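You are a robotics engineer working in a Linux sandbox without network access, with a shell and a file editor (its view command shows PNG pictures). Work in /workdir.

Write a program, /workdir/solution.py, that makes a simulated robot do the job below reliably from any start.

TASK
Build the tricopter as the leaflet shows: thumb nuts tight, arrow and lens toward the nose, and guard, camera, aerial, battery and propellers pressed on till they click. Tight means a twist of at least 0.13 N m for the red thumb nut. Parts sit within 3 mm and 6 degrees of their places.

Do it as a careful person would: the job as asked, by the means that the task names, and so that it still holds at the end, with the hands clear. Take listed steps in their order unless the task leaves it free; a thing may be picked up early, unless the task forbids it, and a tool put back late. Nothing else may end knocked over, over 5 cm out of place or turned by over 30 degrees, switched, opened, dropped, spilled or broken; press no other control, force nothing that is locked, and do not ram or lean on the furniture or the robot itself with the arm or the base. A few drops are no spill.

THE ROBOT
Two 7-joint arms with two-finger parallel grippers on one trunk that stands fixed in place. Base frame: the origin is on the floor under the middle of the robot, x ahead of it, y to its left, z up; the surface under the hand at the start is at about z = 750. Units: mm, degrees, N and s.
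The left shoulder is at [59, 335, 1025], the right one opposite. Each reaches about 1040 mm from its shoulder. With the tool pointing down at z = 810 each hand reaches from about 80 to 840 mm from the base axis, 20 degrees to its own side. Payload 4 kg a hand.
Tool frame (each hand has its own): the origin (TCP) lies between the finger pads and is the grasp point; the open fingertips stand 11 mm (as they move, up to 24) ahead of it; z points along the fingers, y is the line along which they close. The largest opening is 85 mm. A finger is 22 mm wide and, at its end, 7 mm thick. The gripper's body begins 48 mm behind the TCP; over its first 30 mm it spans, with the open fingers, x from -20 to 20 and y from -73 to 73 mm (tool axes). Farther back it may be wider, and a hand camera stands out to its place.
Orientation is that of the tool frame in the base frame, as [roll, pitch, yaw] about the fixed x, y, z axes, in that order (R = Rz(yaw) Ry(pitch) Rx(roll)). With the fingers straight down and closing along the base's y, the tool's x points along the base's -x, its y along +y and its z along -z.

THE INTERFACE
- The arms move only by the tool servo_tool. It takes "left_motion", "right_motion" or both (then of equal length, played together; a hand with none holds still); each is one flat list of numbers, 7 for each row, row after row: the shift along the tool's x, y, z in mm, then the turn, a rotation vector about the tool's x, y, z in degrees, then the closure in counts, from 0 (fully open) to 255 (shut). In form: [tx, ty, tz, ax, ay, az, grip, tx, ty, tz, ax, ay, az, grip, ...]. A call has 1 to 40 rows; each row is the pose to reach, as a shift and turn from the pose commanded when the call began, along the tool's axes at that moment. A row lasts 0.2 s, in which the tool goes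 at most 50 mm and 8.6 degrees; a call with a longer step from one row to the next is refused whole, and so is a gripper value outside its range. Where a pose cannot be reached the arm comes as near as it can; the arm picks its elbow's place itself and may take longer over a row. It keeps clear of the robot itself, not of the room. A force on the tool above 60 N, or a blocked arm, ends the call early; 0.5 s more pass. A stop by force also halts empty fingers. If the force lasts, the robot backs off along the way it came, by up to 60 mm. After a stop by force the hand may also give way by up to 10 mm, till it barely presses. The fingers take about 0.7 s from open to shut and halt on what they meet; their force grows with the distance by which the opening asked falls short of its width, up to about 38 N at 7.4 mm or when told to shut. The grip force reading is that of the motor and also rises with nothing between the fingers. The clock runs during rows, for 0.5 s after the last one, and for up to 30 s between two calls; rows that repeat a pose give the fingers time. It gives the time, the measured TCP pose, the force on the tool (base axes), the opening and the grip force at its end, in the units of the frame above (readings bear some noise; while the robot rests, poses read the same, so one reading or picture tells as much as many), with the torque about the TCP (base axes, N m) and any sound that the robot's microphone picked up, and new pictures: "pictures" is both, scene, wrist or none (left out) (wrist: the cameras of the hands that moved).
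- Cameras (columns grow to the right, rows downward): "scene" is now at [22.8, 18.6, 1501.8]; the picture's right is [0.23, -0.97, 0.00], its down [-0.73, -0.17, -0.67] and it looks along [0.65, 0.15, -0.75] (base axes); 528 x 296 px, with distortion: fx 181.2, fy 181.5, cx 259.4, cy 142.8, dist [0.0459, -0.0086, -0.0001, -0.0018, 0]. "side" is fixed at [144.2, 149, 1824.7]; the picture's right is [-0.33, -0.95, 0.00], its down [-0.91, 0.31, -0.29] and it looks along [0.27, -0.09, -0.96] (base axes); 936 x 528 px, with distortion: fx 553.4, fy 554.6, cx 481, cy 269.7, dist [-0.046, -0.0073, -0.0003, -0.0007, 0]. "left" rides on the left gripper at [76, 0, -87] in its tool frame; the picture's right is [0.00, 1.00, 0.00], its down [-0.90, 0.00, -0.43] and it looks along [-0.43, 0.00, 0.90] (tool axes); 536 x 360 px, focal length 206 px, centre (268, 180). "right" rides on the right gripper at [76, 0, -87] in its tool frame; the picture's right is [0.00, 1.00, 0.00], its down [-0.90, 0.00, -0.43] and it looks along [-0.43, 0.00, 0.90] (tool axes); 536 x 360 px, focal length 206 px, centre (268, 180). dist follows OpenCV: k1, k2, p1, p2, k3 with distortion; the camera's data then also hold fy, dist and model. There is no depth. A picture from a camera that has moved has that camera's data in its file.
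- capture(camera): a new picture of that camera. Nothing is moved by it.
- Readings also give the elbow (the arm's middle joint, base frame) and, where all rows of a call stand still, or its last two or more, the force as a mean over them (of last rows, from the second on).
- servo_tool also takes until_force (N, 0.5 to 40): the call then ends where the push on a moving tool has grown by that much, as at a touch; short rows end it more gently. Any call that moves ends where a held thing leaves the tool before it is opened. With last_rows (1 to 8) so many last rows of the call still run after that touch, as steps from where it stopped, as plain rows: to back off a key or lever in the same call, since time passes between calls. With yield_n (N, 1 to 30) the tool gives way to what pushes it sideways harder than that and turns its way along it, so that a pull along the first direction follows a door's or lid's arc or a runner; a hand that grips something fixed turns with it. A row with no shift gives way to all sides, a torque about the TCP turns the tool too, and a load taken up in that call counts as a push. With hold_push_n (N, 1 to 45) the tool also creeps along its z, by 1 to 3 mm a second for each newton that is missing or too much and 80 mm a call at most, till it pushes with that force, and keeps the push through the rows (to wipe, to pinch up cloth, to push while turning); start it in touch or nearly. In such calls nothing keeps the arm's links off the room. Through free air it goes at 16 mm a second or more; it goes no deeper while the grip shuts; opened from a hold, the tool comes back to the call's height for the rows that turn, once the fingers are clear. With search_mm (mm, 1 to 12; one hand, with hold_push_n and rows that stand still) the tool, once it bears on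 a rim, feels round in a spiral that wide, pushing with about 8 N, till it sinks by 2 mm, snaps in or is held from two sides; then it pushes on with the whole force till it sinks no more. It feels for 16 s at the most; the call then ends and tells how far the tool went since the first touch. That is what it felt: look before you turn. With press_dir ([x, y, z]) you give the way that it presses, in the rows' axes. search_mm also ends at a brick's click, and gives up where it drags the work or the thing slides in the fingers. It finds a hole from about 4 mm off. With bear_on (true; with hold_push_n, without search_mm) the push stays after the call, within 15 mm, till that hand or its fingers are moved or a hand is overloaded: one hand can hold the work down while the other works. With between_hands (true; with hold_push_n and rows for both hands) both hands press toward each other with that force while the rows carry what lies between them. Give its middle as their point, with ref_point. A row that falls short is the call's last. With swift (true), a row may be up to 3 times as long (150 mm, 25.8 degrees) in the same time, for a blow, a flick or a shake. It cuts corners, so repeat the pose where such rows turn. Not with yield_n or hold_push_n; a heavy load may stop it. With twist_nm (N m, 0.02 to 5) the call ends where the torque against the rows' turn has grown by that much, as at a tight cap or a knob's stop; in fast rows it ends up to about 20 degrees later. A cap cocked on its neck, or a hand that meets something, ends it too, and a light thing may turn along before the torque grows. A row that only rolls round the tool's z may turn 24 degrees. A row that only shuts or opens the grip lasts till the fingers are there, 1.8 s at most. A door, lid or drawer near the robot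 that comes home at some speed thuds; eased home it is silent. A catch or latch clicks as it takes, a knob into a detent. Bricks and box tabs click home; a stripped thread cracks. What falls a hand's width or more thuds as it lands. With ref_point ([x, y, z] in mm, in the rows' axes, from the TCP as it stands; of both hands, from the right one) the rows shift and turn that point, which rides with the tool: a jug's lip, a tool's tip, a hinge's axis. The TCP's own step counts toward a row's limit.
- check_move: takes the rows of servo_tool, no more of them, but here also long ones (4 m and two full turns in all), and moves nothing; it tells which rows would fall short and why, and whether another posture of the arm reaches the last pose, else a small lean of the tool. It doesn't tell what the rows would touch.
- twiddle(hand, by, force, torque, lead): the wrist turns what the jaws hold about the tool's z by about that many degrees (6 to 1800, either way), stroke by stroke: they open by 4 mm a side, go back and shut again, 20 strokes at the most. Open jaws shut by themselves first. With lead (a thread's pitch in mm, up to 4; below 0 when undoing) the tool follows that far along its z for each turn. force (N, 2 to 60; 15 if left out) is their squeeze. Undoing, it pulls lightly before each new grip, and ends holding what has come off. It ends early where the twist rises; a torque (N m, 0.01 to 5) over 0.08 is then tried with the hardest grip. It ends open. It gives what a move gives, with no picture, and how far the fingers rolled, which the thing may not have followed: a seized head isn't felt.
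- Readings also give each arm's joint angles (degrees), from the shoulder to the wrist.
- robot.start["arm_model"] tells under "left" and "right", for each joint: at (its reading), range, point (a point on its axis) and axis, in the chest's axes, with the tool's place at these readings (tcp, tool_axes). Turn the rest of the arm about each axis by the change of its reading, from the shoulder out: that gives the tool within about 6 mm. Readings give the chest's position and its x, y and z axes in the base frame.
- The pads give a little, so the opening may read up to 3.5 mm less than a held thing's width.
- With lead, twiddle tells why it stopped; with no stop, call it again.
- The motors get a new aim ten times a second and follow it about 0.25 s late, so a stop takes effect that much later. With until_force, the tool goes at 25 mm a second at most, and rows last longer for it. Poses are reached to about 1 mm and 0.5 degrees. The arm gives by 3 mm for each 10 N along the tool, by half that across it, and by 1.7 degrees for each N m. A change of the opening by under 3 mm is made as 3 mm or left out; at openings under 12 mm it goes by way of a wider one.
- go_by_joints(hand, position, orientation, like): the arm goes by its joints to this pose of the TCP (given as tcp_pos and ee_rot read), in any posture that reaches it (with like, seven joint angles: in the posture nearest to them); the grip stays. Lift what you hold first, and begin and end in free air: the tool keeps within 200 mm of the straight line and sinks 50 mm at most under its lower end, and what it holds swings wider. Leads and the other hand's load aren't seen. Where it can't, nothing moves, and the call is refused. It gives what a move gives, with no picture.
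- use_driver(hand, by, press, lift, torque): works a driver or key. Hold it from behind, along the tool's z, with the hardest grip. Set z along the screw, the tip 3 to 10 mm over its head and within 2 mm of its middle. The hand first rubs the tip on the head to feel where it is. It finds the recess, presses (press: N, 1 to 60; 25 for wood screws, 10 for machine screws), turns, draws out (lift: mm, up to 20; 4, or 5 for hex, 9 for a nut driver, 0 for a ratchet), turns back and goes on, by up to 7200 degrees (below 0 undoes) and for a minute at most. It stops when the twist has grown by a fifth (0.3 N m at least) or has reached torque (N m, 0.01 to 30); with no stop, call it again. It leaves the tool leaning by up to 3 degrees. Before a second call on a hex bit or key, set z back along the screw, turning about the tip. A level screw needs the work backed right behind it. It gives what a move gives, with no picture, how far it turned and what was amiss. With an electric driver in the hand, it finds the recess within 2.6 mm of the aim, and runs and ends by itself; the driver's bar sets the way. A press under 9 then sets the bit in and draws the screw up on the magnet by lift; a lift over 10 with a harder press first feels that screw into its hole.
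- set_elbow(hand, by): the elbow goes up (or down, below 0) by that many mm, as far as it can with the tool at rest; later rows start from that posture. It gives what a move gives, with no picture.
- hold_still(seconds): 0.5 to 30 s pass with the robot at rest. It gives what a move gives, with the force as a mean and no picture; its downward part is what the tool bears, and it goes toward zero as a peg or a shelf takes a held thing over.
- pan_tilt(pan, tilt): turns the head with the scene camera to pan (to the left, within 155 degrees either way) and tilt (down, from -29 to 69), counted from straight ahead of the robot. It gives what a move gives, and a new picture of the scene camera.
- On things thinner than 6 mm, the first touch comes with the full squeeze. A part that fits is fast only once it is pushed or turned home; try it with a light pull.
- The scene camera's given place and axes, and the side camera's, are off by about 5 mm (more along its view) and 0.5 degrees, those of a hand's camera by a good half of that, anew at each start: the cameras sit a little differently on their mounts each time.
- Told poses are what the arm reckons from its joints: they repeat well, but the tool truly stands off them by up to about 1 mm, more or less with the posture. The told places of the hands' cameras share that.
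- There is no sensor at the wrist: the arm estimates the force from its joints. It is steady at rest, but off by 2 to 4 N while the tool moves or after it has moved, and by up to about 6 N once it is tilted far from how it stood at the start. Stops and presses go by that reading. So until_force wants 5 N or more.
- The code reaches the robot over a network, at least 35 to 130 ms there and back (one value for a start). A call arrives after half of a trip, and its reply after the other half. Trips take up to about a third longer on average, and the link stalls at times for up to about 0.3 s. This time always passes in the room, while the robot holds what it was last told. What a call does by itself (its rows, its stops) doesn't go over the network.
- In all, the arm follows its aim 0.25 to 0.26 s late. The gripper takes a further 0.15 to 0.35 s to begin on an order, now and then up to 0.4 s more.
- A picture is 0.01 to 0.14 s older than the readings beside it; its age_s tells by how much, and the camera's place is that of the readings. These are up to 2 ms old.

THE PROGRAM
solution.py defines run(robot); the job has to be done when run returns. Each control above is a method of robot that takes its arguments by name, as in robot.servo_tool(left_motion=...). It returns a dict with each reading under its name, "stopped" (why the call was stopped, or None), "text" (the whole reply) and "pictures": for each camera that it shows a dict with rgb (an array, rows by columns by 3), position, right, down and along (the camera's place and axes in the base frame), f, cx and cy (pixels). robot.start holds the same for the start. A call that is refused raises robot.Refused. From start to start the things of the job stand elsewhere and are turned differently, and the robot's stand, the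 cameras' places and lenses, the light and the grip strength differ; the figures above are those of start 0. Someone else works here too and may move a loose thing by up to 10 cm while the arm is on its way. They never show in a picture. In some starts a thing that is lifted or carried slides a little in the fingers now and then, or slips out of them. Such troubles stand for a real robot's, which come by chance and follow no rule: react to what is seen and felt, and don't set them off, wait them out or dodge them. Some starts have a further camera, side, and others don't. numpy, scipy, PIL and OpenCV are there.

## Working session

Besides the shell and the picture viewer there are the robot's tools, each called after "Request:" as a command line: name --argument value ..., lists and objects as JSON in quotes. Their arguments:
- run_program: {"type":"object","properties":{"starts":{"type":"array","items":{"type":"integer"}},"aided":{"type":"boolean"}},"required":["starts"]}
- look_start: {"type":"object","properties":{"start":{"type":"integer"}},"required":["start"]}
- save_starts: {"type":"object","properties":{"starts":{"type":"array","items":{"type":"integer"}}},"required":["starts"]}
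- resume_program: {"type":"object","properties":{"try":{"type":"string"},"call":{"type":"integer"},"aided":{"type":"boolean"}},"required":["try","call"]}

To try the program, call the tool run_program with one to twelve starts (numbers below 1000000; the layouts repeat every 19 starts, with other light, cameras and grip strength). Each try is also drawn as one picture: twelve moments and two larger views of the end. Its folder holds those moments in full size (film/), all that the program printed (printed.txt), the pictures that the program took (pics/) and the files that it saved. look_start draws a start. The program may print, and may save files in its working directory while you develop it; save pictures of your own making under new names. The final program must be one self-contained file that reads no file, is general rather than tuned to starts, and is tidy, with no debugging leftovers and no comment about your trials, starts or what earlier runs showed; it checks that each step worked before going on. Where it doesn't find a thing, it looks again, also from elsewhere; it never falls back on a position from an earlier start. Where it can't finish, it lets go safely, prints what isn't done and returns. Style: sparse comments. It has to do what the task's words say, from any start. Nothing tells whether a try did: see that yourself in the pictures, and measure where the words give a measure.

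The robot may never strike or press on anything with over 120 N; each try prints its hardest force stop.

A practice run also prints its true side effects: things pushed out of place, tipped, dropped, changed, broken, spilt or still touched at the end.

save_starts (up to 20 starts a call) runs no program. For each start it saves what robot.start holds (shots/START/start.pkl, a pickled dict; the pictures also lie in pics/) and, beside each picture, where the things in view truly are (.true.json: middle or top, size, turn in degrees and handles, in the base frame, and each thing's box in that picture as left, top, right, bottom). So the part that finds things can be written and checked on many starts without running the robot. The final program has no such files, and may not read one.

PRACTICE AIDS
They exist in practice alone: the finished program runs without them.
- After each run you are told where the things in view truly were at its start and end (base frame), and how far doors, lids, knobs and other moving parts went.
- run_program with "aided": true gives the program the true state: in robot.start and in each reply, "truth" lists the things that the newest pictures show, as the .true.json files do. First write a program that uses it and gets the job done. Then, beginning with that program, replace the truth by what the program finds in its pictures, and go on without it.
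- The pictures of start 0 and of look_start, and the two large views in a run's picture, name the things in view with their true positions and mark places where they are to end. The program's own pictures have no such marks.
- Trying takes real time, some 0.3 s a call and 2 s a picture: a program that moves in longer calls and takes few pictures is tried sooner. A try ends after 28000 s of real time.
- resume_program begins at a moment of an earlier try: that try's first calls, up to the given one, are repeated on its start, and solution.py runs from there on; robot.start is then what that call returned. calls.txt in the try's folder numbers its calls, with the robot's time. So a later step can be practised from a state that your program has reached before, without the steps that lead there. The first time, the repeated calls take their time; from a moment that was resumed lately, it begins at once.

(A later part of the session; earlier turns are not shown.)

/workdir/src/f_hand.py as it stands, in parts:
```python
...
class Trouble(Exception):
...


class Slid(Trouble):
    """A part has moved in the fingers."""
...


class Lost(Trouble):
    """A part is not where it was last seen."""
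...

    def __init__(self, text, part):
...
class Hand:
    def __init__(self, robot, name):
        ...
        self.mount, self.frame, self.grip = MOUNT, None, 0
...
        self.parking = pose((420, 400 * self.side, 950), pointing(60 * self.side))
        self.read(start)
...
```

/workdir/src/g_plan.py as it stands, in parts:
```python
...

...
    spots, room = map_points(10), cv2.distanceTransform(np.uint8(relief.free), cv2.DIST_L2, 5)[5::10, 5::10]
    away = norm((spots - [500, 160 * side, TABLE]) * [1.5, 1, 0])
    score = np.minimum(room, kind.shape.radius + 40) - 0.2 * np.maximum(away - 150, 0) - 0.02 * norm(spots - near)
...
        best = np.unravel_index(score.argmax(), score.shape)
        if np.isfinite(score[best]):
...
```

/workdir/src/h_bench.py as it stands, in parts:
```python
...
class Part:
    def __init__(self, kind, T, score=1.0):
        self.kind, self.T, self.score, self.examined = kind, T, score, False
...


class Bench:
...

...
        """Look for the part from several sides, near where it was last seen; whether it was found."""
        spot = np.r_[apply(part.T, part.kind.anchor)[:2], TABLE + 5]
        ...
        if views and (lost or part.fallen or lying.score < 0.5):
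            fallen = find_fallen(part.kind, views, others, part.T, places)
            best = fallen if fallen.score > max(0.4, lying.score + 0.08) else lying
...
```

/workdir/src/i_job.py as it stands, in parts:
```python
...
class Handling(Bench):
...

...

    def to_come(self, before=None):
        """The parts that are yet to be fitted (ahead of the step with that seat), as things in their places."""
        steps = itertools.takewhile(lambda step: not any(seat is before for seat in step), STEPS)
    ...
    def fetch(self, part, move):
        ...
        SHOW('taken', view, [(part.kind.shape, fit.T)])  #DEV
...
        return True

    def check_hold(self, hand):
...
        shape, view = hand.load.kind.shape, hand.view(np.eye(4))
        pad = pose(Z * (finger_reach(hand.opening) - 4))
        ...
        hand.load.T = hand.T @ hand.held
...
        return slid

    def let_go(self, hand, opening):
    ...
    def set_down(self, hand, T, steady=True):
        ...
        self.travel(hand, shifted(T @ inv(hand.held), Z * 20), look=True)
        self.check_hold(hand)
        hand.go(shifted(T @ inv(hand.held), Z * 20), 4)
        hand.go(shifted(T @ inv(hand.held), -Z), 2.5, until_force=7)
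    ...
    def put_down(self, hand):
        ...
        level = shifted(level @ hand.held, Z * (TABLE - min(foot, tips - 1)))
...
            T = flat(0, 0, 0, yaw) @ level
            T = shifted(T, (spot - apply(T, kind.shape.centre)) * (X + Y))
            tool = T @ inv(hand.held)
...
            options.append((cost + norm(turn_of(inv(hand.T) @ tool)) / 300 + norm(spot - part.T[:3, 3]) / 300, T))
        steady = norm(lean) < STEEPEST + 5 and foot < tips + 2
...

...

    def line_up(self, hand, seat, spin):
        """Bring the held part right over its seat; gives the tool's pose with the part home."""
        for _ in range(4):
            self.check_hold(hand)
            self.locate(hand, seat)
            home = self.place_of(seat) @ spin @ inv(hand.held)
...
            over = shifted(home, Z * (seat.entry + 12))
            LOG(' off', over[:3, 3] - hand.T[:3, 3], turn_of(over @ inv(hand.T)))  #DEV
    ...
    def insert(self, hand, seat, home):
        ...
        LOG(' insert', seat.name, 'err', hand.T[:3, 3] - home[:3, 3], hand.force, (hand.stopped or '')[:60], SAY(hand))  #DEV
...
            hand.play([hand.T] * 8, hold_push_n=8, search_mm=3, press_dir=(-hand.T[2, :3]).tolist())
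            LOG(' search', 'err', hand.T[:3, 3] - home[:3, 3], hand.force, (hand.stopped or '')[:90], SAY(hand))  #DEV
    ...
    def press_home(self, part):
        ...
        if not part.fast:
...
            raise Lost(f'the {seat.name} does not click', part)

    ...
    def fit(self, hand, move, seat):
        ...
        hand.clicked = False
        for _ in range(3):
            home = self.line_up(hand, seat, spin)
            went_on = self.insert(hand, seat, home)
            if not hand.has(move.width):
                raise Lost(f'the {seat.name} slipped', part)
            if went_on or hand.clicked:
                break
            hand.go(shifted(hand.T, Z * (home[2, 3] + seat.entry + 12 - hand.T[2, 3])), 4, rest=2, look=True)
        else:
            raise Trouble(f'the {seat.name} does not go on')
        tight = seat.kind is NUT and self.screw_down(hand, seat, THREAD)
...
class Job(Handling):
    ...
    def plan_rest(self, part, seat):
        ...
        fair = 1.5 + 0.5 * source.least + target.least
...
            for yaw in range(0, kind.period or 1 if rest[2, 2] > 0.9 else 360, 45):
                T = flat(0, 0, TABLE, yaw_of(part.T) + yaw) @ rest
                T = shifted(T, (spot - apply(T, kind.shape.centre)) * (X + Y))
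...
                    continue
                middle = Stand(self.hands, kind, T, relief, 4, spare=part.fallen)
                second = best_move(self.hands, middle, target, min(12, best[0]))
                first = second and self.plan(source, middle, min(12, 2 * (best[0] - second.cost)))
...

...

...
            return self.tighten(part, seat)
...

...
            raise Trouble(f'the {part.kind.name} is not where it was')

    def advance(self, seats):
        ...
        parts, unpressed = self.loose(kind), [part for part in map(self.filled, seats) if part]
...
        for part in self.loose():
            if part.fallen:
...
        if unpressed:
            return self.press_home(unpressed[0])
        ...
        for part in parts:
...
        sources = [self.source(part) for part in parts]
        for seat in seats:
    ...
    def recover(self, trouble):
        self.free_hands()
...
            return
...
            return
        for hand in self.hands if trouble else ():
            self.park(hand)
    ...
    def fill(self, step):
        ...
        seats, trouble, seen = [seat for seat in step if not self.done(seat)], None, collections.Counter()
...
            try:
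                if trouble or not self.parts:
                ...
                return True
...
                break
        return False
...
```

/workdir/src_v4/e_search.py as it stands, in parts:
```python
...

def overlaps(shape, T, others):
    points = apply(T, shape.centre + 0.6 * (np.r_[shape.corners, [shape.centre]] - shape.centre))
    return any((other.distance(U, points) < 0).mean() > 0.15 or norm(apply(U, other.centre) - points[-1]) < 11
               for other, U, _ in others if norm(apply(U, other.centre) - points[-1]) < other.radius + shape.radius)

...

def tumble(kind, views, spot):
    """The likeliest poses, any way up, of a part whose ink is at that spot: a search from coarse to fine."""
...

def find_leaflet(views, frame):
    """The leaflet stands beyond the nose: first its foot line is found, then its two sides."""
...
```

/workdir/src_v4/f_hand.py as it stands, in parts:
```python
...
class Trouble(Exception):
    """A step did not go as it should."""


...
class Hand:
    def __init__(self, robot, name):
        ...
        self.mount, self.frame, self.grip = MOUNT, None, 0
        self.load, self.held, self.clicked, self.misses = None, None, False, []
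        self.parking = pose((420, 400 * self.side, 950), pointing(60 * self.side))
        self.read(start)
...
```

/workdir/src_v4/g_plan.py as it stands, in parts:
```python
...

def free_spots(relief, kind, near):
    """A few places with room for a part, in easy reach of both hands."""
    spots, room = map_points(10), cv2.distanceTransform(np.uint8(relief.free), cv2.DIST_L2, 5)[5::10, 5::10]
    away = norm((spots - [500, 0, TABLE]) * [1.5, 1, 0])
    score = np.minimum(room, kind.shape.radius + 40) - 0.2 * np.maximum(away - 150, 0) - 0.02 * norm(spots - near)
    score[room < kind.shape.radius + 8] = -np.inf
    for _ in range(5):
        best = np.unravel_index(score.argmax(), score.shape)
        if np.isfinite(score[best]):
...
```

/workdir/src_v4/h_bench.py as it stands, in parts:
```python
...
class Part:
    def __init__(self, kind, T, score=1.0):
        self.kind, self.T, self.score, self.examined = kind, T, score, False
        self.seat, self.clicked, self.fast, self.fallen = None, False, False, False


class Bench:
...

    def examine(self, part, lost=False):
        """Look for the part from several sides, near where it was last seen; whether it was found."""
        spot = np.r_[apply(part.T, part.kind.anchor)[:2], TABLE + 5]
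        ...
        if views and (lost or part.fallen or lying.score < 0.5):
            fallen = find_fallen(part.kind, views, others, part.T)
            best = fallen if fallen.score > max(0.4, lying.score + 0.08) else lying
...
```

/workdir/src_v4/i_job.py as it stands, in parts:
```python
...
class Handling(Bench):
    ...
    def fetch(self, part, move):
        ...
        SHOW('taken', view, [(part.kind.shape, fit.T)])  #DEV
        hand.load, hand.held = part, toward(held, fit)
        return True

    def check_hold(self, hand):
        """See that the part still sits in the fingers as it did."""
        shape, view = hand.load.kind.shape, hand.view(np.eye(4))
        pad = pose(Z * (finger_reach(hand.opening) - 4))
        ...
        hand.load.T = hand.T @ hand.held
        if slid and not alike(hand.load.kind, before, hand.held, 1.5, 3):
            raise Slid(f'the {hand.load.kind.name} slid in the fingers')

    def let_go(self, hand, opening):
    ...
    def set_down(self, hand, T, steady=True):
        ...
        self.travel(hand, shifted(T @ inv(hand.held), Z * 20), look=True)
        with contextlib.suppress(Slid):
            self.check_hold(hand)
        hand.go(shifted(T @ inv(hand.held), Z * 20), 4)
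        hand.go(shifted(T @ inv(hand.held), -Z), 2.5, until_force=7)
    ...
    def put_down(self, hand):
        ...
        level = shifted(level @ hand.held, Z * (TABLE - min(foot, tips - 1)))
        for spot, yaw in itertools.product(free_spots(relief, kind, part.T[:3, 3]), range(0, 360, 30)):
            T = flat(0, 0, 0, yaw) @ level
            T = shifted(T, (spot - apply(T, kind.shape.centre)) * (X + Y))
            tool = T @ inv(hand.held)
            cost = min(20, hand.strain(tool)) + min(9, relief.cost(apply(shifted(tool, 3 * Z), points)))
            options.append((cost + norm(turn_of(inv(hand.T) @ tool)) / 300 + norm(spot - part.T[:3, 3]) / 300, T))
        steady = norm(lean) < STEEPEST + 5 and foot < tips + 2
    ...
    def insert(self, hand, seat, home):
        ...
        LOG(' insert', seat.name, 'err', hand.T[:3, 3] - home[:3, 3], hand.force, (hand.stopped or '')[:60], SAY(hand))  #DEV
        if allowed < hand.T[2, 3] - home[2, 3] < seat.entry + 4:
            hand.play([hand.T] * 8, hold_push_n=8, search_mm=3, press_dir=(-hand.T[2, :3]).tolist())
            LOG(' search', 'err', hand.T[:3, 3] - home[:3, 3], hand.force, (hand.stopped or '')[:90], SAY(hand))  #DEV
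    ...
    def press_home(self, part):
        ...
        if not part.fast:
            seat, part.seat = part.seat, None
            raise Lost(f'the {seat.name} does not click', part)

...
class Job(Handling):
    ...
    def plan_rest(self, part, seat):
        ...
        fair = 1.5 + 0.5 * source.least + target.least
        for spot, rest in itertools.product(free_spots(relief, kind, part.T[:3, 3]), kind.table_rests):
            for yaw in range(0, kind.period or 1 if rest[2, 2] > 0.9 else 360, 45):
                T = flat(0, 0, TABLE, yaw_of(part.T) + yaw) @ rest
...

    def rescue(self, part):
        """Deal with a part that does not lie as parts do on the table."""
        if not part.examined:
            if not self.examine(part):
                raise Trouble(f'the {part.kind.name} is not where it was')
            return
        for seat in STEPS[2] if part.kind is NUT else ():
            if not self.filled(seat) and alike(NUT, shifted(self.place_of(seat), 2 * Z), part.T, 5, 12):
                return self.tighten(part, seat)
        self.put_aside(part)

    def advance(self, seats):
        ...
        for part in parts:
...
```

```bash
cd /workdir && cp -r src src_v4 && cat > /tmp/e1.py <<'EOF'
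from ed import sub
sub('f_hand.py',
'''    """A step did not go as it should."""
''', '''    """A step did not go as it should. patience: how often the same trouble may come before a part is given up."""
    patience = 4
''',
'''    """A part has moved in the fingers."""
''', '''    """A part has moved in the fingers."""
    patience = 12
''',
'''    """A part is not where it was last seen."""
''', '''    """A part is not where it was last seen."""
    patience = 8
''',
'''        self.load, self.held, self.clicked, self.misses = None, None, False, []
''', '''        self.load, self.held, self.slid, self.clicked, self.misses = None, None, False, False, []
''')
sub('g_plan.py',
'''def free_spots(relief, kind, near):
    """A few places with room for a part, in easy reach of both hands."""
''', '''def free_spots(relief, kind, near, count, side=0):
    """Places with room for a part, in easy reach of both hands or of the one on that side."""
''',
'''(spots - [500, 0, TABLE])''', '''(spots - [500, 160 * side, TABLE])''',
'''    score[room < kind.shape.radius + 8] = -np.inf
    for _ in range(5):
''', '''    score = np.where(room < 15, -np.inf, score - 50 * (room < kind.shape.radius + 8))
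    for _ in range(count):
''')
sub('h_bench.py',
'''        self.seat, self.clicked, self.fast, self.fallen = None, False, False, False
''', '''        self.seat, self.clicked, self.fast, self.fallen, self.cocked = None, False, False, False, False
''')
sub('i_job.py',
'''        hand.load, hand.held = part, toward(held, fit)
''', '''        hand.load, hand.held, hand.slid, part.cocked = part, toward(held, fit), False, False
''',
'''        """See that the part still sits in the fingers as it did."""
''', '''        """See how the part sits in the fingers; whether it has slid since the last look."""
''',
'''        if slid and not alike(hand.load.kind, before, hand.held, 1.5, 3):
            raise Slid(f'the {hand.load.kind.name} slid in the fingers')
''', '''        slid = slid and not alike(hand.load.kind, before, hand.held, 1.5, 3)
        LOG(' SLID', hand.load.kind.name) if slid else None  #DEV
        hand.slid |= slid
        return slid
''',
'''        with contextlib.suppress(Slid):
            self.check_hold(hand)
''', '''        self.check_hold(hand)
''',
'''        for spot, yaw in itertools.product(free_spots(relief, kind, part.T[:3, 3]), range(0, 360, 30)):
''', '''        points = np.r_[points, apply(hand.held, part_points(kind))]
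        for spot, yaw in itertools.product(free_spots(relief, kind, part.T[:3, 3], 10, hand.side), range(0, 360, 30)):
''',
'''            cost = min(20, hand.strain(tool)) + min(9, relief.cost(apply(shifted(tool, 3 * Z), points)))
''', '''            cost = min(20, hand.strain(tool)) + min(15, 2 * relief.cost(apply(shifted(tool, 3 * Z), points)))
''',
'''        for _ in range(3):
            self.check_hold(hand)
            self.locate(hand, seat)
            home = self.place_of(seat) @ spin @ inv(hand.held)
''', '''        for _ in range(4):
            self.check_hold(hand)
            self.locate(hand, seat)
            home = self.place_of(seat) @ spin @ inv(hand.held)
            if hand.slid and not self.can_make_up(hand, home):
                raise Slid(f'the {seat.kind.name} slid in the fingers')
''',
'''    def line_up(self, hand, seat, spin):
''', '''    def can_make_up(self, hand, home):
        """Whether a part that has slid can be fitted as it is now held."""
        points = np.r_[hand_points(round(hand.opening)), hand_points(round(hand.opening) + 5)]
        cost = hand.strain(home) + self.relief(hand.load).cost(apply(home, points))
        return hand.load.kind is not NUT and cost < 5 and norm(turn_of(inv(hand.T) @ home)) < 14

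    def line_up(self, hand, seat, spin):
''',
'''        if allowed < hand.T[2, 3] - home[2, 3] < seat.entry + 4:
''', '''        if allowed < hand.T[2, 3] - home[2, 3] < seat.entry + 4 and not self.check_hold(hand):
''',
'''            seat, part.seat = part.seat, None
''', '''            seat, part.seat, part.cocked = part.seat, None, True
''',
'''        for spot, rest in itertools.product(free_spots(relief, kind, part.T[:3, 3]), kind.table_rests):
''', '''        for spot, rest in itertools.product(free_spots(relief, kind, part.T[:3, 3], 5), kind.table_rests):
''',
'''                middle = Stand(self.hands, kind, T, relief, 4, spare=part.fallen)
''', '''                if relief.cost(apply(shifted(T, 3 * Z), part_points(kind))) > 0.2:
                    continue
                middle = Stand(self.hands, kind, T, relief, 4, spare=part.fallen)
''',
'''    def rescue(self, part):
        """Deal with a part that does not lie as parts do on the table."""
        if not part.examined:
            if not self.examine(part):
                raise Trouble(f'the {part.kind.name} is not where it was')
            return
        for seat in STEPS[2] if part.kind is NUT else ():
            if not self.filled(seat) and alike(NUT, shifted(self.place_of(seat), 2 * Z), part.T, 5, 12):
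                return self.tighten(part, seat)
        self.put_aside(part)
''', '''    def lies_in(self, part, seat):
        """Whether a part that has left the fingers is on the seat's pins all the same."""
        kind, place = part.kind, self.place_of(seat)
        rise = np.clip(part.T[2, 3] - place[2, 3], 0, 5 * (seat.click or kind is NUT))
        return (part.examined and not part.cocked and not self.filled(seat)
                and alike(kind, shifted(place, Z * rise), part.T, 2 + (kind is NUT), max(3, 160 / kind.shape.radius)))

    def accept(self, part, seat):
        if part.kind is NUT:
            return self.tighten(part, seat)
        part.T = min(self.place_of(seat) @ part.kind.turns, key=lambda T: norm(turn_of(inv(T) @ part.T)))
        part.seat, part.fast, part.fallen = seat, not seat.click, False

    def look_for(self, part):
        if not self.examine(part, self.open_places(part.kind)):
            raise Trouble(f'the {part.kind.name} is not where it was')
''',
'''        for part in self.loose():
            if part.fallen:
                return self.rescue(part)
''', '''        for part, seat in itertools.product(parts, seats):
            if self.lies_in(part, seat):
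                return self.accept(part, seat)
        for part in self.loose():
            if part.fallen:
                return self.put_aside(part) if part.examined else self.look_for(part)
''',
'''            if (kind in (PLATE, BOARD, CAMERA) or part.score < 0.5) and not (part.examined or self.examine(part)):
                raise Trouble(f'the {kind.name} is not where it was')
            if part.fallen:
                return
''', '''            if (kind in (PLATE, BOARD, CAMERA) or part.score < 0.5) and not part.examined:
                return self.look_for(part)
''',
'''    def to_come(self, before=None):
''', '''    def open_places(self, kind):
        return [self.place_of(seat) for step in STEPS for seat in step if seat.kind is kind and not self.filled(seat)]

    def to_come(self, before=None):
''',
'''        if isinstance(trouble, Slid) or isinstance(trouble, Lost) and self.examine(trouble.part, lost=True):
            return
''', '''        if isinstance(trouble, Slid):
            return
        if isinstance(trouble, Lost) and self.examine(trouble.part, self.open_places(trouble.part.kind), lost=True):
            return
''',
'''        for _ in range(24):
''', '''        for _ in range(40):
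''',
'''            if seen[str(trouble)] > 3:
''', '''            if trouble and seen[str(trouble)] >= trouble.patience:
''',
'''        for _ in range(3):
            with contextlib.suppress(Trouble):
                self.free_hands()
                for hand in self.hands:
                    self.park(hand)
                return
''', '''        for _ in range(3):
            with contextlib.suppress(Trouble):
                self.free_hands()
        for hand in self.hands:
            with contextlib.suppress(Trouble):
                if hand.load:
                    hand.rise(TABLE - hand.T[2, 3], 4, until_force=7)
                    self.let_go(hand, hand.opening + 8)
                self.park(hand)
''')
sub('h_bench.py',
'''    def examine(self, part, lost=False):
''', '''    def examine(self, part, places, lost=False):
''',
'''find_fallen(part.kind, views, others, part.T)''', '''find_fallen(part.kind, views, others, part.T, places)''')
EOF
PYTHONPATH=/workdir python /tmp/e1.py && ls runs/020_start*/ex_*.pkl | wc -l && ls t*.py && grep -h "lying" runs/020_start{0,2,4,10}/log.txt | cut -c1-200 | awk '{print}' | head -80
```

```text
83
t1.py
t10.py
t11.py
t12.py
t13.py
t14.py
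t15.py
t16.py
t17.py
t18.py
t19.py
t2.py
t20.py
t21.py
t3.py
t4.py
t5.py
t6.py
t7.py
t8.py
t9.py
tq.py
[26 142s]   lying (0.63, array([350.,   5., 768.]), 0) fallen (0.19, array([360.,  43., 804.]), 87) truth [([356.0, 235.0, 768.0], 0, -105.0), ([349.0, 6.0, 768.0], 0, -93.0)]
[46 219s]   lying (0.91, array([556., 118., 756.]), 0) fallen (0.91, array([556., 118., 756.]), 1) truth [([560.0, 167.0, 756.0], 0, 154.0), ([556.0, 119.0, 756.0], 0, 152.0), ([512.0, 135.0, 756.0], 
[55 263s]   lying (0.82, array([456., 324., 768.]), 0) fallen (0.82, array([456., 324., 768.]), 0) truth [([356.0, 235.0, 768.0], 0, -105.0), ([456.0, 324.0, 768.0], 0, 99.0), ([457.0, 322.0, 768.0], 
[89 391s]   lying (0.66, array([423.,  63., 769.]), 0) fallen (0.84, array([423.,  63., 770.]), 2) truth [([422.0, 63.0, 770.0], 2, -173.0), ([501.0, -35.0, 768.0], 0, -89.0), ([501.0, 95.0, 768.0], 0
[123 546s]   lying (0.91, array([545., 238., 756.]), 0) fallen (0.91, array([545., 238., 756.]), 0) truth [([544.0, 238.0, 756.0], 0, -77.0), ([564.0, 321.0, 756.0], 0, -72.0)]
[230 798s]   lying (0.0, array([466.,  29., 800.]), 0) fallen (0.75, array([453.,  33., 774.]), 69) truth [([502.0, 67.0, 773.0], 0, 87.0), ([452.0, 33.0, 774.0], 75, 30.0), ([404.0, 143.0, 757.0], 0,
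[336 1036s]   lying (0.0, array([495.,   3., 807.]), 0) fallen (0.8, array([471.,  84., 764.]), 167) truth [([501.0, 67.0, 773.0], 0, 87.0), ([464.0, 31.0, 773.0], 0, 29.0), ([470.0, 84.0, 763.0], 180
[340 1065s]   lying (0.0, array([471.,  84., 764.]), 167) fallen (0.8, array([470.,  84., 765.]), 170) truth [([501.0, 67.0, 773.0], 0, 87.0), ([464.0, 31.0, 773.0], 0, 29.0), ([470.0, 84.0, 763.0], 1
[357 1135s]   lying (0.42, array([392.,  99., 757.]), 0) fallen (0.95, array([388., 101., 761.]), 97) truth [([501.0, 67.0, 773.0], 0, 87.0), ([464.0, 31.0, 773.0], 0, 29.0), ([389.0, 100.0, 762.0], 9
[370 1191s]   lying (0.86, array([614., 135., 756.]), 0) fallen (0.88, array([614., 135., 756.]), 2) truth [([501.0, 67.0, 773.0], 0, 87.0), ([464.0, 31.0, 773.0], 0, 29.0), ([613.0, 135.0, 757.0], 0,
[466 1398s]   lying (0.46, array([471., -47., 756.]), 0) fallen (0.92, array([469., -48., 755.]), 93) truth [([560.0, 167.0, 756.0], 0, 154.0), ([469.0, -48.0, 756.0], 90, 21.0), ([556.0, 119.0, 756.0
[472 1435s]   lying (0.52, array([469., -48., 756.]), 0) fallen (0.88, array([469., -47., 756.]), 94) truth [([469.0, -48.0, 756.0], 90, 21.0), ([556.0, 119.0, 756.0], 0, 152.0), ([587.0, -145.0, 756.
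[492 1542s]   lying (0.54, array([469., -48., 756.]), 0) fallen (0.86, array([469., -48., 756.]), 91) truth [([469.0, -48.0, 756.0], 90, 21.0), ([556.0, 119.0, 756.0], 0, 152.0), ([587.0, -145.0, 756.
[506 1601s]   lying (0.89, array([366., -25., 755.]), 0) fallen (0.91, array([366., -25., 755.]), 1) truth [([469.0, -48.0, 756.0], 90, 21.0), ([366.0, -25.0, 756.0], 0, -63.0)]
[525 1670s]   lying (0.0, array([576.,  46., 796.]), 0) fallen (0.91, array([578.,  46., 778.]), 25) truth [([560.0, 167.0, 756.0], 0, 154.0), ([578.0, 46.0, 779.0], 26, 128.0), ([575.0, 14.0, 760.0],
[554 1760s]   lying (0.0, array([543.,  14., 794.]), 0) fallen (0.86, array([540.,  14., 778.]), 41) truth [([539.0, 14.0, 779.0], 41, 147.0), ([366.0, -25.0, 756.0], 0, -63.0), ([575.0, 47.0, 760.0],
[597 1908s]   lying (0.53, array([ 622., -141.,  754.]), 0) fallen (0.5, array([ 622., -141.,  754.]), 0) truth [([640.0, -195.0, 764.0], 0, -69.0), ([562.0, -91.0, 760.0], 0, -70.0), ([621.0, -142.0,
[617 1991s]   lying (0.31, array([560.,  19., 760.]), 0) fallen (0.22, array([559.,  30., 798.]), 2) truth [([559.0, 30.0, 780.0], 0, -90.0)]
[638 2109s]   lying (0.15, array([597., 475., 760.]), 0) fallen (0.23, array([580., 501., 768.]), 17) truth []
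[659 2233s]   lying (0.2, array([634., 474., 760.]), 0) fallen (0.31, array([606., 474., 784.]), 46) truth []
[680 2356s]   lying (0.13, array([592., 476., 760.]), 0) fallen (0.24, array([550., 532., 771.]), 52) truth []
[701 2474s]   lying (0.13, array([588., 475., 760.]), 0) fallen (0.22, array([561., 531., 791.]), 99) truth []
[27 138s]   lying (0.82, array([546., 168., 769.]), 0) fallen (0.82, array([546., 168., 769.]), 0) truth [([546.0, 169.0, 768.0], 0, 140.0), ([413.0, 197.0, 768.0], 0, -18.0), ([547.0, 185.0, 768.0], 
[46 218s]   lying (0.76, array([460., -83., 756.]), 0) fallen (0.77, array([460., -83., 755.]), 2) truth [([460.0, -83.0, 757.0], 0, 169.0)]
[78 340s]   lying (0.7, array([486.,  79., 769.]), 0) fallen (0.64, array([487.,  79., 769.]), 4) truth [([552.0, 145.0, 768.0], 0, 90.0), ([552.0, 14.0, 768.0], 0, -90.0), ([487.0, 79.0, 768.0], 0, -
[101 467s]   lying (0.0, array([544.,  79., 804.]), 0) fallen (0.28, array([494.,  78., 785.]), 55) truth [([526.0, 84.0, 775.0], 12, -94.0)]
[46 192s]   lying (0.84, array([503., -77., 759.]), 0) fallen (0.86, array([503., -77., 758.]), 1) truth [([503.0, -77.0, 760.0], 0, -25.0)]
[58 260s]   lying (0.37, array([493., 125., 769.]), 0) fallen (0.76, array([494., 124., 777.]), 9) truth [([552.0, 144.0, 768.0], 0, 89.0), ([486.0, 79.0, 768.0], 0, -180.0), ([494.0, 124.0, 776.0], 9
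[99 432s]   lying (0.8, array([618., 220., 757.]), 0) fallen (0.77, array([618., 220., 757.]), 1) truth [([618.0, 220.0, 757.0], 0, -114.0), ([627.0, 245.0, 757.0], 0, -118.0)]
[206 663s]   lying (0.0, array([514.,  80., 792.]), 0) fallen (0.74, array([514.,  80., 778.]), 3) truth [([514.0, 80.0, 778.0], 0, 123.0), ([551.0, 43.0, 773.0], 0, -175.0), ([627.0, 245.0, 757.0], 0
[299 860s]   lying (0.0, array([551., 117., 794.]), 0) fallen (0.71, array([552., 117., 778.]), 4) truth [([551.0, 117.0, 778.0], 0, 112.0), ([514.0, 80.0, 773.0], 0, 81.0), ([551.0, 43.0, 773.0], 0, 
[396 1077s]   lying (0.77, array([645., 116., 756.]), 0) fallen (0.74, array([645., 116., 755.]), 5) truth [([637.0, 155.0, 756.0], 0, 67.0), ([645.0, 117.0, 756.0], 180, 146.0), ([698.0, 179.0, 756.0
[438 1222s]   lying (0.0, array([593.,  95., 801.]), 0) fallen (0.74, array([609., 104., 760.]), 96) truth [([592.0, 63.0, 760.0], 0, -180.0), ([625.0, 63.0, 760.0], 0, 51.0), ([624.0, 95.0, 760.0], 0
[459 1338s]   lying (0.0, array([609., 104., 760.]), 96) fallen (0.69, array([609., 104., 760.]), 94) truth [([592.0, 63.0, 760.0], 0, -180.0), ([625.0, 63.0, 760.0], 0, 51.0), ([624.0, 95.0, 760.0], 
[474 1399s]   lying (0.89, array([ 537., -152.,  756.]), 0) fallen (0.88, array([ 537., -152.,  756.]), 1) truth [([537.0, -152.0, 756.0], 0, 122.0)]
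[498 1497s]   lying (0.5, array([654.,  23., 754.]), 0) fallen (0.66, array([651.,  24., 758.]), 11) truth [([651.0, 25.0, 758.0], 11, -96.0), ([503.0, -77.0, 760.0], 0, -25.0)]
[529 1619s]   lying (0.26, array([610.,  91., 760.]), 0) fallen (0.14, array([609.,  80., 797.]), 2) truth [([609.0, 80.0, 780.0], 0, 0.0), ([503.0, -77.0, 760.0], 0, -25.0)]
[550 1745s]   lying (0.12, array([712., 514., 760.]), 0) fallen (0.26, array([633., 549., 785.]), 15) truth []
[571 1870s]   lying (0.0, array([691., 518., 760.]), 0) fallen (0.21, array([688., 516., 783.]), 99) truth []
[592 1996s]   lying (0.11, array([711., 513., 760.]), 0) fallen (0.25, array([677., 529., 781.]), 88) truth []
[613 2122s]   lying (0.0, array([691., 518., 760.]), 0) fallen (0.25, array([677., 529., 781.]), 89) truth []
[23 129s]   lying (0.73, array([423., 163., 768.]), 0) fallen (0.76, array([424., 162., 769.]), 1) truth [([425.0, 161.0, 768.0], 0, -149.0), ([503.0, 184.0, 768.0], 0, -149.0)]
[35 199s]   lying (0.53, array([447.,  46., 769.]), 0) fallen (0.82, array([447.,  46., 775.]), 7) truth [([448.0, 45.0, 775.0], 7, 101.0), ([425.0, 161.0, 768.0], 0, -149.0)]
[72 340s]   lying (0.0, array([476., -56., 798.]), 67) fallen (0.27, array([467., -65., 764.]), 54) truth [([459.0, -66.0, 762.0], 95, 134.0)]
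[98 478s]   lying (0.82, array([403., 123., 769.]), 0) fallen (0.83, array([403., 123., 769.]), 1) truth [([403.0, 123.0, 768.0], 0, 0.0), ([501.0, 45.0, 768.0], 0, 89.0), ([435.0, -20.0, 768.0], 0, 1
[115 566s]   lying (0.49, array([644., 256., 755.]), 0) fallen (0.88, array([645., 278., 755.]), 1) truth [([646.0, 278.0, 756.0], 0, 177.0)]
[124 625s]   lying (0.6, array([579., 179., 756.]), 0) fallen (0.86, array([581., 195., 756.]), 0) truth [([582.0, 194.0, 756.0], 0, 175.0), ([646.0, 278.0, 756.0], 0, 177.0)]
[244 906s]   lying (0.0, array([464., -18., 794.]), 0) fallen (0.81, array([502.,   5., 776.]), 42) truth [([502.0, 6.0, 777.0], 44, -19.0), ([501.0, -57.0, 773.0], 0, -41.0)]
[438 1305s]   lying (0.0, array([575.,  -5., 795.]), 0) fallen (0.74, array([584.,   5., 759.]), 109) truth [([585.0, 4.0, 760.0], 90, 133.0), ([659.0, 103.0, 756.0], 0, -135.0)]
[459 1420s]   lying (0.0, array([584.,   5., 759.]), 109) fallen (0.87, array([584.,   5., 760.]), 94) truth [([585.0, 4.0, 760.0], 90, 133.0)]
[480 1531s]   lying (0.0, array([584.,   5., 760.]), 94) fallen (0.88, array([584.,   5., 760.]), 94) truth [([585.0, 4.0, 760.0], 90, 133.0)]
[501 1644s]   lying (0.0, array([584.,   5., 760.]), 94) fallen (0.77, array([584.,   5., 760.]), 120) truth [([585.0, 4.0, 760.0], 90, 133.0)]
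[516 1707s]   lying (0.93, array([605.,  45., 756.]), 0) fallen (0.94, array([605.,  45., 755.]), 2) truth [([606.0, 44.0, 756.0], 0, 52.0), ([585.0, 4.0, 760.0], 90, 133.0)]
[536 1780s]   lying (0.43, array([ 322., -172.,  756.]), 0) fallen (0.95, array([ 322., -173.,  756.]), 88) truth [([341.0, -227.0, 756.0], 0, -4.0), ([384.0, -175.0, 756.0], 0, 90.0), ([322.0, -173.0
[540 1813s]   lying (0.47, array([ 321., -172.,  756.]), 0) fallen (0.93, array([ 322., -173.,  755.]), 95) truth [([341.0, -227.0, 756.0], 0, -4.0), ([384.0, -175.0, 756.0], 0, 90.0), ([322.0, -173.0
[553 1866s]   lying (0.54, array([ 570., -116.,  756.]), 0) fallen (0.88, array([ 570., -116.,  756.]), 93) truth [([384.0, -175.0, 756.0], 0, 90.0), ([575.0, -4.0, 760.0], 0, 94.0), ([571.0, -116.0, 
[568 1928s]   lying (0.49, array([ 593., -154.,  756.]), 0) fallen (0.82, array([ 593., -155.,  758.]), 135) truth [([384.0, -175.0, 756.0], 0, 90.0), ([575.0, -4.0, 760.0], 0, 94.0), ([594.0, -154.0,
[588 2040s]   lying (0.39, array([ 594., -155.,  756.]), 0) fallen (0.91, array([ 593., -155.,  758.]), 129) truth [([594.0, -154.0, 758.0], 56, -28.0), ([575.0, -4.0, 760.0], 0, 94.0)]
[608 2147s]   lying (0.42, array([ 593., -155.,  756.]), 0) fallen (0.89, array([ 593., -155.,  758.]), 128) truth [([594.0, -154.0, 758.0], 56, -28.0), ([575.0, -4.0, 760.0], 0, 94.0)]
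[628 2253s]   lying (0.36, array([ 594., -154.,  756.]), 0) fallen (0.89, array([ 593., -154.,  758.]), 117) truth [([594.0, -154.0, 758.0], 56, -28.0), ([575.0, -4.0, 760.0], 0, 94.0)]
```

```bash
cd /workdir && cat >> dev.py <<'EOF'
def load_ex(f):
    d=pickle.load(open(f,'rb'));V=[]
    for x in d['views']:
        v=View(np.zeros((360,536,3)),x['camera'],x['lens'],[(_shape(s),T,m) for s,T,m in x['blockers']]);v.rgb=np.float32(x['rgb']);v.ceiling=x['ceiling'];V.append(v)
    kind=next(k for k in (BLOCK,*KINDS) if k.name==d['kind'])
    return kind,V,[(_shape(s),T,m) for s,T,m in d['others']],d['last'],d['truth']
class Rb:
    def __init__(s,st):s.start=pickle.load(open(f'shots/{st%19}/start.pkl','rb'))
def load_job(run,call):
    sts=[pickle.load(open(f,'rb')) for f in glob.glob(f'runs/{run}/state_*.pkl')]
    st=max((s for s in sts if s['calls']<=call),key=lambda s:s['calls'])
    job=Job(Rb(int(run.split('start')[1])));seats=[s for x in STEPS for s in x]
    job.frame,job.leaflet,job.surveys=st['frame'],st['leaflet'],1
    job.unknown=np.unpackbits(st['unknown'])[:np.prod(MAP_SIZE)].reshape(MAP_SIZE)>0
    for k,T,seat,extra in st['parts']:
        p=Part(next(x for x in (BLOCK,*KINDS) if x.name==k),T);p.seat=seat and next(s for s in seats if s.name==seat);vars(p).update(extra);job.parts.append(p)
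    for h,v in zip(job.hands,st['hands']):h.mount,h.grip,h.shoulder,h.frame=v;h.T=h.parking
    return job
EOF
cat > t22.py <<'EOF'
exec(open('dev.py').read())
ims=[]
for f,P,h in (('020_start4/ex_396',(645,117,756),25),('020_start2/ex_101',(526,84,775),70),('020_start10/ex_72',(459,-66,762),50),('020_start10/ex_588',(594,-154,758),40)):
    k,V,O,last,tr=load_ex(f'runs/{f}.pkl');print(f,len(V),last.round(1)[:3])
    ims+=[cv2.resize(x,(400,400)) for x in crops(V,P,h,6,out=None)]+[np.zeros((400,400,3),np.uint8)]*(3-len(V))
mont(ims,'/tmp/a.png',3,1,flip=False)
EOF
python t22.py
```

```text
020_start4/ex_396 3 [[ -0.9  -0.5   0.  625.5]
 [  0.5  -0.9  -0.   62.7]
 [  0.   -0.    1.  792.8]]
020_start2/ex_101 3 [[  1.    0.   -0.  552. ]
 [ -0.    1.   -0.   78.9]
 [  0.    0.    1.  798. ]]
020_start10/ex_72 3 [[ -0.7  -0.7  -0.2 480.2]
 [  0.2  -0.4   0.9 -72.7]
 [ -0.7   0.5   0.4 791. ]]
020_start10/ex_588 3 [[  -0.9    0.4   -0.3  594.9]
 [   0.1    0.8    0.6 -158.7]
 [   0.5    0.5   -0.7  762.6]]
```

View /tmp/a.png

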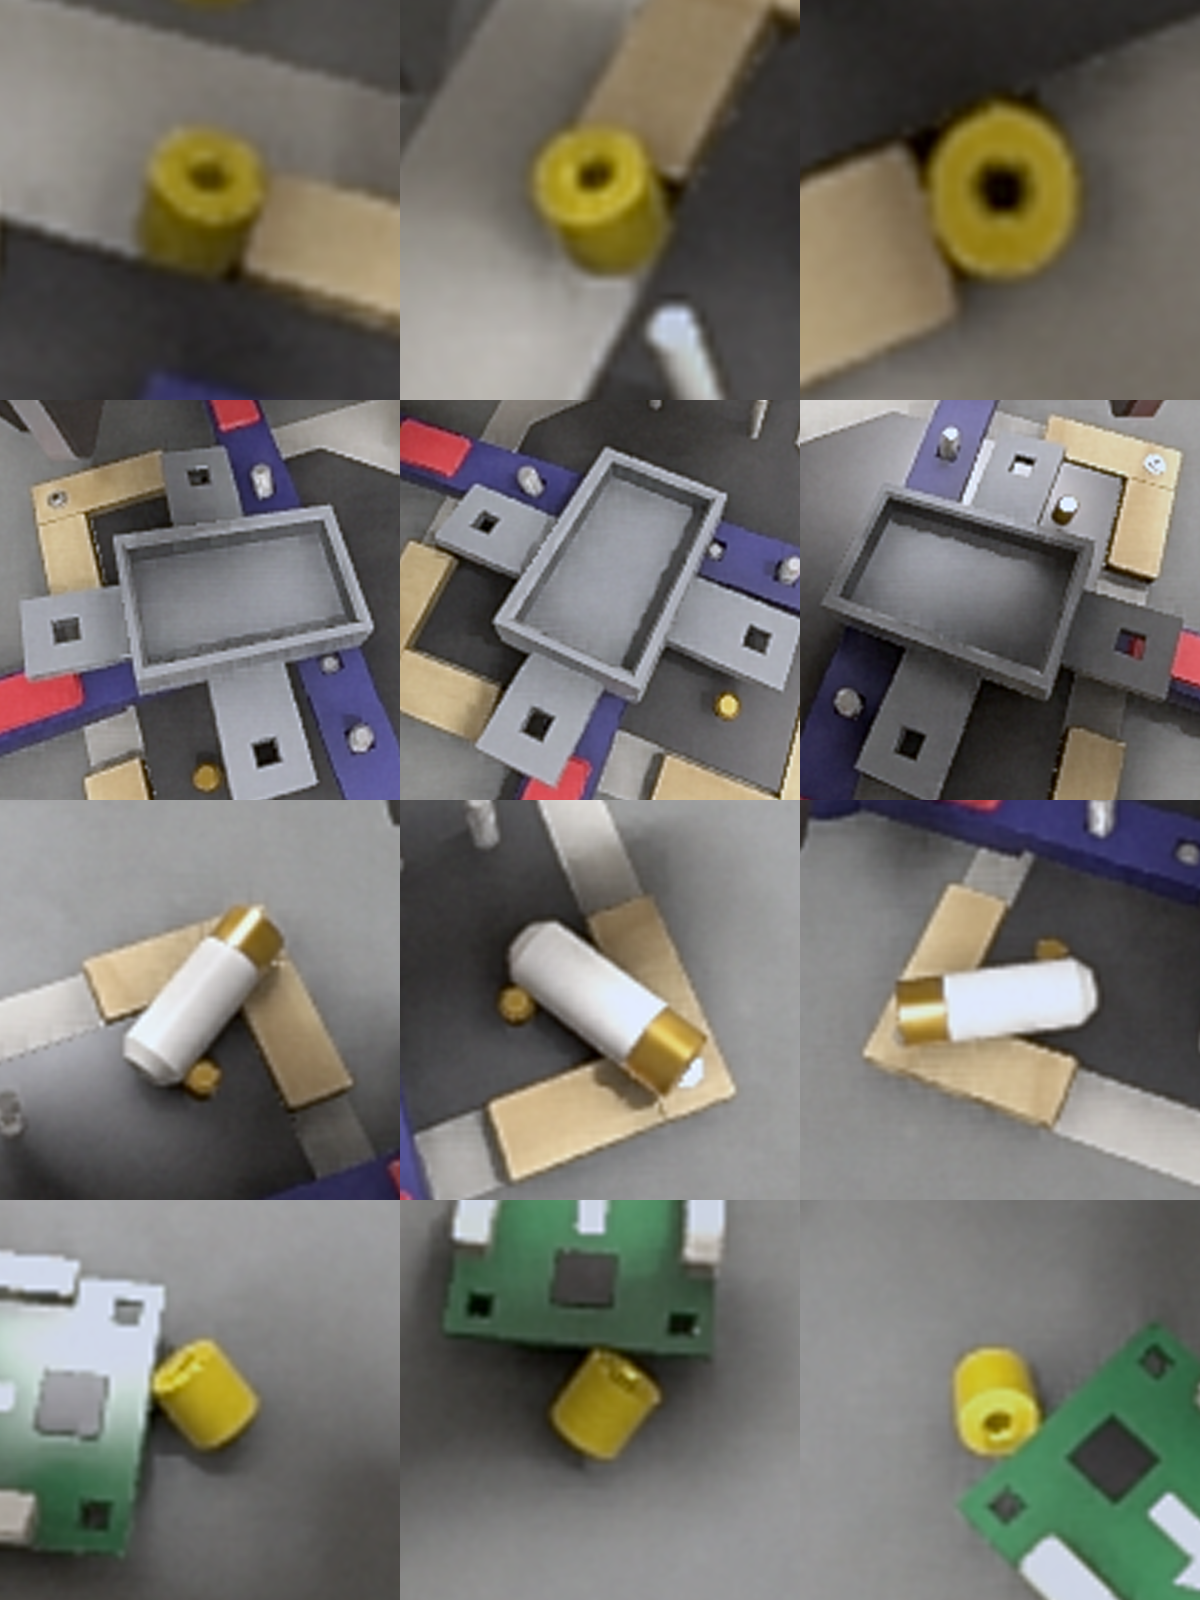

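```bash
cd /workdir && cat > /tmp/e2.py <<'EOF'
from ed import sub
s=open('/workdir/src/e_search.py').read()
a=s.index('def tumble(');b=s.index('def find_leaflet(')
new='''def box(*spans):
    return np.array(list(itertools.product(*spans)))


def narrow(kind, views, poses, shifts):
    """The likeliest poses near the given ones, by a search from coarse to fine."""
    random, shape, pivot = np.random.default_rng(0), kind.shape, pose(kind.shape.centre)
    for span, spread in ((3, min(12, 250 / shape.radius)), (2, min(6, 120 / shape.radius)), (0, 0)):
        found, best = [], []
        for T in poses:
            room = apply(T, shape.corners)[:, 2].min() - TABLE
            T, room = shifted(T, Z * max(0, -room - shifts[:, 2].max() / 2)), max(room, -shifts[:, 2].max() / 2)
            above = shifts[room + shifts[:, 2] > -2]
            scores = sum(agreement(view, shape, T, above) for view in views)
            found.append((scores.max(), shifted(T, above[scores.argmax()])))
        for _, T in sorted(found, key=lambda item: -item[0]):
            if len(best) < 8 and not any(alike(kind, T, other, 6, 400 / max(20, shape.radius)) for other in best):
                best.append(T)
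        poses = best + [T @ pivot @ pose(rotation=turn(by)) @ inv(pivot)
                        for T in best for by in random.normal(0, spread, (16, 3))]
        shifts = box(*[np.linspace(-span, span, 5)] * 3)
    return best


def tumbled(kind, views, spot):
    """Poses, any way up, of a part whose ink is at that spot."""
    rotations = [turn(Z * yaw) for yaw in range(0, kind.period or 1, 6)]
    rotations += list(Rotation.from_quat(np.random.default_rng(0).normal(size=(150 + kind.period, 4))).as_matrix())
    shifts = box(*[np.linspace(-1, 1, 5) * (2 + kind.blur / 2)] * 3)
    return narrow(kind, views, [pose(spot - R @ kind.anchor, R) for R in rotations], shifts)


def settled(kind, views, last):
    """Poses of a large part that has dropped from the last one without rolling over."""
    centre, steps = apply(last, kind.shape.centre), np.arange(-36, 37, 3.0)
    rotations = [turn(tilt) @ turn(Z * yaw) @ last[:3, :3] for yaw in range(-24, 25, 6)
                 for tilt in (0 * X, 12 * X, -12 * X, 12 * Y, -12 * Y)]
    poses = [pose(np.r_[centre[:2], TABLE + 25] - R @ kind.shape.centre, R) for R in rotations]
    return narrow(kind, views, poses, box(steps, steps, np.arange(-20, 16, 5.0)))


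def find_fallen(kind, views, others, last, places):
    """The best fit of a part that may lie any way up, also on other things: near its last pose, or in a place of its."""
    steps = np.arange(-130, 131, 2.0)
    levels = np.array([grid(steps, steps) + [*last[:2, 3], TABLE + z] for z in range(5, 50, 6)])
    like = [(shape, T, margin) for shape, T, margin in others
            if shape is LEAFLET or kind.ink in shape.paint[:, 6] or INKS[kind.ink] not in HUES]
    votes = sum(np.array([gathering(view, kind, points, like) for points in levels]) for view in views)
    starts = [last] + [shifted(T, Z * rise) for T in places for rise in (0, 4) if norm(T[:2, 3] - last[:2, 3]) < 60]
    least = 0.4 * votes.max()
    for _ in range(3):
        if votes.max() > least:
            spot = levels[np.unravel_index(votes.argmax(), votes.shape)]
            votes[norm(levels - spot) < 25] = 0
            starts += tumbled(kind, views, spot)
    if kind.shape.radius > 25:
        starts += settled(kind, views, last)
    fits = [refine(kind.shape, T, views, (4, 4, 4, 8, 8, 8), others) for T in starts]
    fits = [cross_check(fit, kind, views, others) for fit in fits
            if apply(fit.T, kind.shape.corners)[:, 2].min() > TABLE - 2.5 and not overlaps(kind.shape, fit.T, others, 4)]
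    return max(fits + [Fit(last)], key=lambda fit: fit.score)


'''
open('/workdir/src/e_search.py','w').write(s[:a]+new+s[b:])
sub('e_search.py','def overlaps(shape, T, others):','def overlaps(shape, T, others, apart=11):',
'points[-1]) < 11\n','points[-1]) < apart\n')
EOF
PYTHONPATH=/workdir python /tmp/e2.py
cat > t23.py <<'EOF'
exec(open('dev.py').read())
cv2.setNumThreads(1)
for f in sys.argv[1:]:
    k,V,O,last,tr=load_ex(f if f.endswith('pkl') else f'runs/{f}.pkl')
    if not tr: continue
    run,call=f.replace('runs/','').replace('.pkl','').split('/ex_');job=load_job(run,int(call))
    t0=time.time();fit=find_fallen(k,V,O,last,job.open_places(k));c=apply(fit.T,k.shape.centre)
    t=min(tr,key=lambda t:norm(t['centre']-c));d=norm(t['centre']-c)
    print(run,call,k.name,round(fit.score,2),c.round(),round(lean_of(fit.T)),'truth',t['centre'],t.get('tilt'),'d',round(d,1),'BAD'*int(d>3.5 or fit.score<0.45),round(time.time()-t0),flush=True)
EOF
export OMP_NUM_THREADS=1 OPENBLAS_NUM_THREADS=1; python t23.py 020_start2/ex_101 020_start10/ex_72 020_start0/ex_617 020_start4/ex_529
```

```text
020_start2 101 clamp plate 0.87 [525.  84. 776.] 12 truth [526.0, 84.0, 775.0] 12 d 1.0  44
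020_start10 72 aerial 0.3 [459. -82. 762.] 83 truth [459.0, -66.0, 762.0] 95 d 15.7 BAD 13
020_start0 617 guard 0.87 [559.  30. 779.] 2 truth [559.0, 30.0, 780.0] 0 d 1.2  27
020_start4 529 guard 0.71 [609.  79. 779.] 1 truth [609.0, 80.0, 780.0] 0 d 1.2  26
```

```bash
cd /workdir && cat > /tmp/e3.py <<'EOF'
from ed import sub
s=open('/workdir/src/e_search.py').read()
a=s.index('def tumbled(');b=s.index('def find_leaflet(')
new='''def inked_poses(kind, views, others, last):
    """Poses, any way up, at the spots where the part's ink gathers."""
    steps, poses = np.arange(-130, 131, 2.0), []
    levels = np.array([grid(steps, steps) + [*last[:2, 3], TABLE + z] for z in range(5, 50, 6)])
    like = [(shape, T, margin) for shape, T, margin in others
            if shape is LEAFLET or kind.ink in shape.paint[:, 6] or INKS[kind.ink] not in HUES]
    votes = sum(np.array([gathering(view, kind, points, like) for points in levels]) for view in views)
    rotations = [turn(Z * yaw) for yaw in range(0, kind.period or 1, 6)]
    rotations += list(Rotation.from_quat(np.random.default_rng(0).normal(size=(150 + kind.period, 4))).as_matrix())
    least, shifts = 0.4 * votes.max(), box(*[np.linspace(-1, 1, 5) * (2 + kind.blur / 2)] * 3)
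    for _ in range(3):
        if votes.max() > least:
            spot = levels[np.unravel_index(votes.argmax(), votes.shape)]
            votes[norm(levels - spot) < 25] = 0
            poses += narrow(kind, views, [pose(spot - R @ kind.anchor, R) for R in rotations], shifts)
    return poses


def dropped_poses(kind, views, last):
    """Poses under the last one: a large part keeps about its bearing, a small one may land on any side."""
    centre, steps, poses = np.r_[apply(last, kind.shape.centre)[:2], TABLE + 20], np.arange(-36, 37, 3.0), []
    if kind.shape.radius > 25:
        rotations = [turn(tilt) @ turn(Z * yaw) @ last[:3, :3] for yaw in range(-24, 25, 6)
                     for tilt in (0 * X, 12 * X, -12 * X, 12 * Y, -12 * Y)]
    else:
        rotations = [turn(Z * yaw) @ turn(side) for yaw in range(0, 360, 20)
                     for side in (0 * X, 90 * X, -90 * X, 90 * Y, 180 * Y)]
    for T in (pose(centre - R @ kind.shape.centre, R) for R in rotations):
        if not any(alike(kind, T, other, 1, 4) for other in poses):
            poses.append(T)
    return narrow(kind, views, poses, box(steps, steps, np.arange(-14, 19, 4.0)))


def find_fallen(kind, views, others, last, places):
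    """The best fit of a part that may lie any way up, also on other things, near its last pose or in its places."""

    def best_of(poses):
        fits = [refine(kind.shape, T, views, (4, 4, 4, 8, 8, 8), others) for T in poses]
        fits = [cross_check(fit, kind, views, others) for fit in fits if not overlaps(kind.shape, fit.T, others, 4)
                and apply(fit.T, kind.shape.corners)[:, 2].min() > TABLE - 2.5]
        return max(fits + [Fit(last)], key=lambda fit: fit.score)

    near = [shifted(T, Z * rise) for T in places for rise in (0, 4) if norm(T[:2, 3] - last[:2, 3]) < 60]
    best = best_of([last, *near, *inked_poses(kind, views, others, last)])
    if best.score < 0.62:
        best = max(best, best_of(dropped_poses(kind, views, last)), key=lambda fit: fit.score)
    if kind is SLEEVE and lean_of(best.T) > 90:
        best.T = best.T @ pose(2 * kind.shape.centre, turn(X * 180))
    return best


'''
open('/workdir/src/e_search.py','w').write(s[:a]+new+s[b:])
EOF
PYTHONPATH=/workdir python /tmp/e3.py
export OMP_NUM_THREADS=1 OPENBLAS_NUM_THREADS=1; python t23.py 020_start10/ex_72
L=$(ls runs/020_start*/ex_*.pkl); (python t23.py $(echo "$L" | awk 'NR%2==0') > /tmp/f0.txt 2>&1 &) ; (python t23.py $(echo "$L" | awk 'NR%2==1') > /tmp/f1.txt 2>&1 &)
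```

```text
020_start10 72 aerial 0.83 [459. -66. 762.] 96 truth [459.0, -66.0, 762.0] 95 d 0.6  25
```

```bash
cd /workdir && cat > t24.py <<'EOF'
exec(open('dev.py').read())
CASES=(('020_start0',472),('020_start4',438),('020_start6',465),('020_start6',486),('020_start6',560),('020_start10',438),('020_start10',588),('020_start14',426),('020_start14',49))
def the_part(job):
    f=[p for p in job.loose() if p.fallen]
    return f[0] if f else None
if __name__=='__main__':
  ims=[]
  for run,call in CASES:
    job=load_job(run,call);p=the_part(job) or (job.loose(GUARD)[0] if call>100 else min(job.loose(SLEEVE),key=lambda p:norm(p.T[:3,3]-job.frame[:3,3])))
    c=apply(p.T,p.kind.shape.centre);print(run,call,p.kind.name,c.round(),round(lean_of(p.T)),p.fallen,'frame',job.frame[:2,3].round(),'least',job.source(p).least)
    h=height_map(job.things(p));g=height_map([(p.kind.shape,p.T,0)])
    im=np.dstack([np.clip(h*8+(h>0)*40,0,255),np.clip(h*8+(h>0)*40,0,255),np.clip(g*8+(g>0)*120+h*8+(h>0)*40,0,255)]).astype(np.uint8)
    i,j=(c-MAP_CORNER)[:2].astype(int);ims.append(cv2.resize(im[i-70:i+70,j-70:j+70][::-1,::-1],None,fx=3,fy=3,interpolation=0))
  mont(ims,'/tmp/a.png',3,1,flip=False)
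EOF
python t24.py
```

```text
020_start0 472 sleeve [469. -47. 756.] 94 True frame [502.  31.] least 2.6382347260486085
020_start4 438 sleeve [609. 104. 760.] 96 True frame [551.  79.] least 3.161844142467522
020_start6 465 sleeve [532.  15. 760.] 1 True frame [550. -20.] least 1.4423171976672413
020_start6 486 sleeve [532.  15. 760.] 2 True frame [550. -20.] least 1.6326932419883917
020_start6 560 guard [ 516. -114.  759.] 0 False frame [551. -20.] least 0.18738095555386539
020_start10 438 sleeve [584.   5. 759.] 109 True frame [500. -19.] least 1.2902488495883961
020_start10 588 sleeve [ 593. -155.  758.] 129 True frame [500. -18.] least 4.128417626643047
020_start14 426 sleeve [593. -44. 760.] 100 True frame [552. -69.] least 1.344152948777031
020_start14 49 sleeve [566.  37. 756.] 0 False frame [552. -70.] least 3.241681971793639
```

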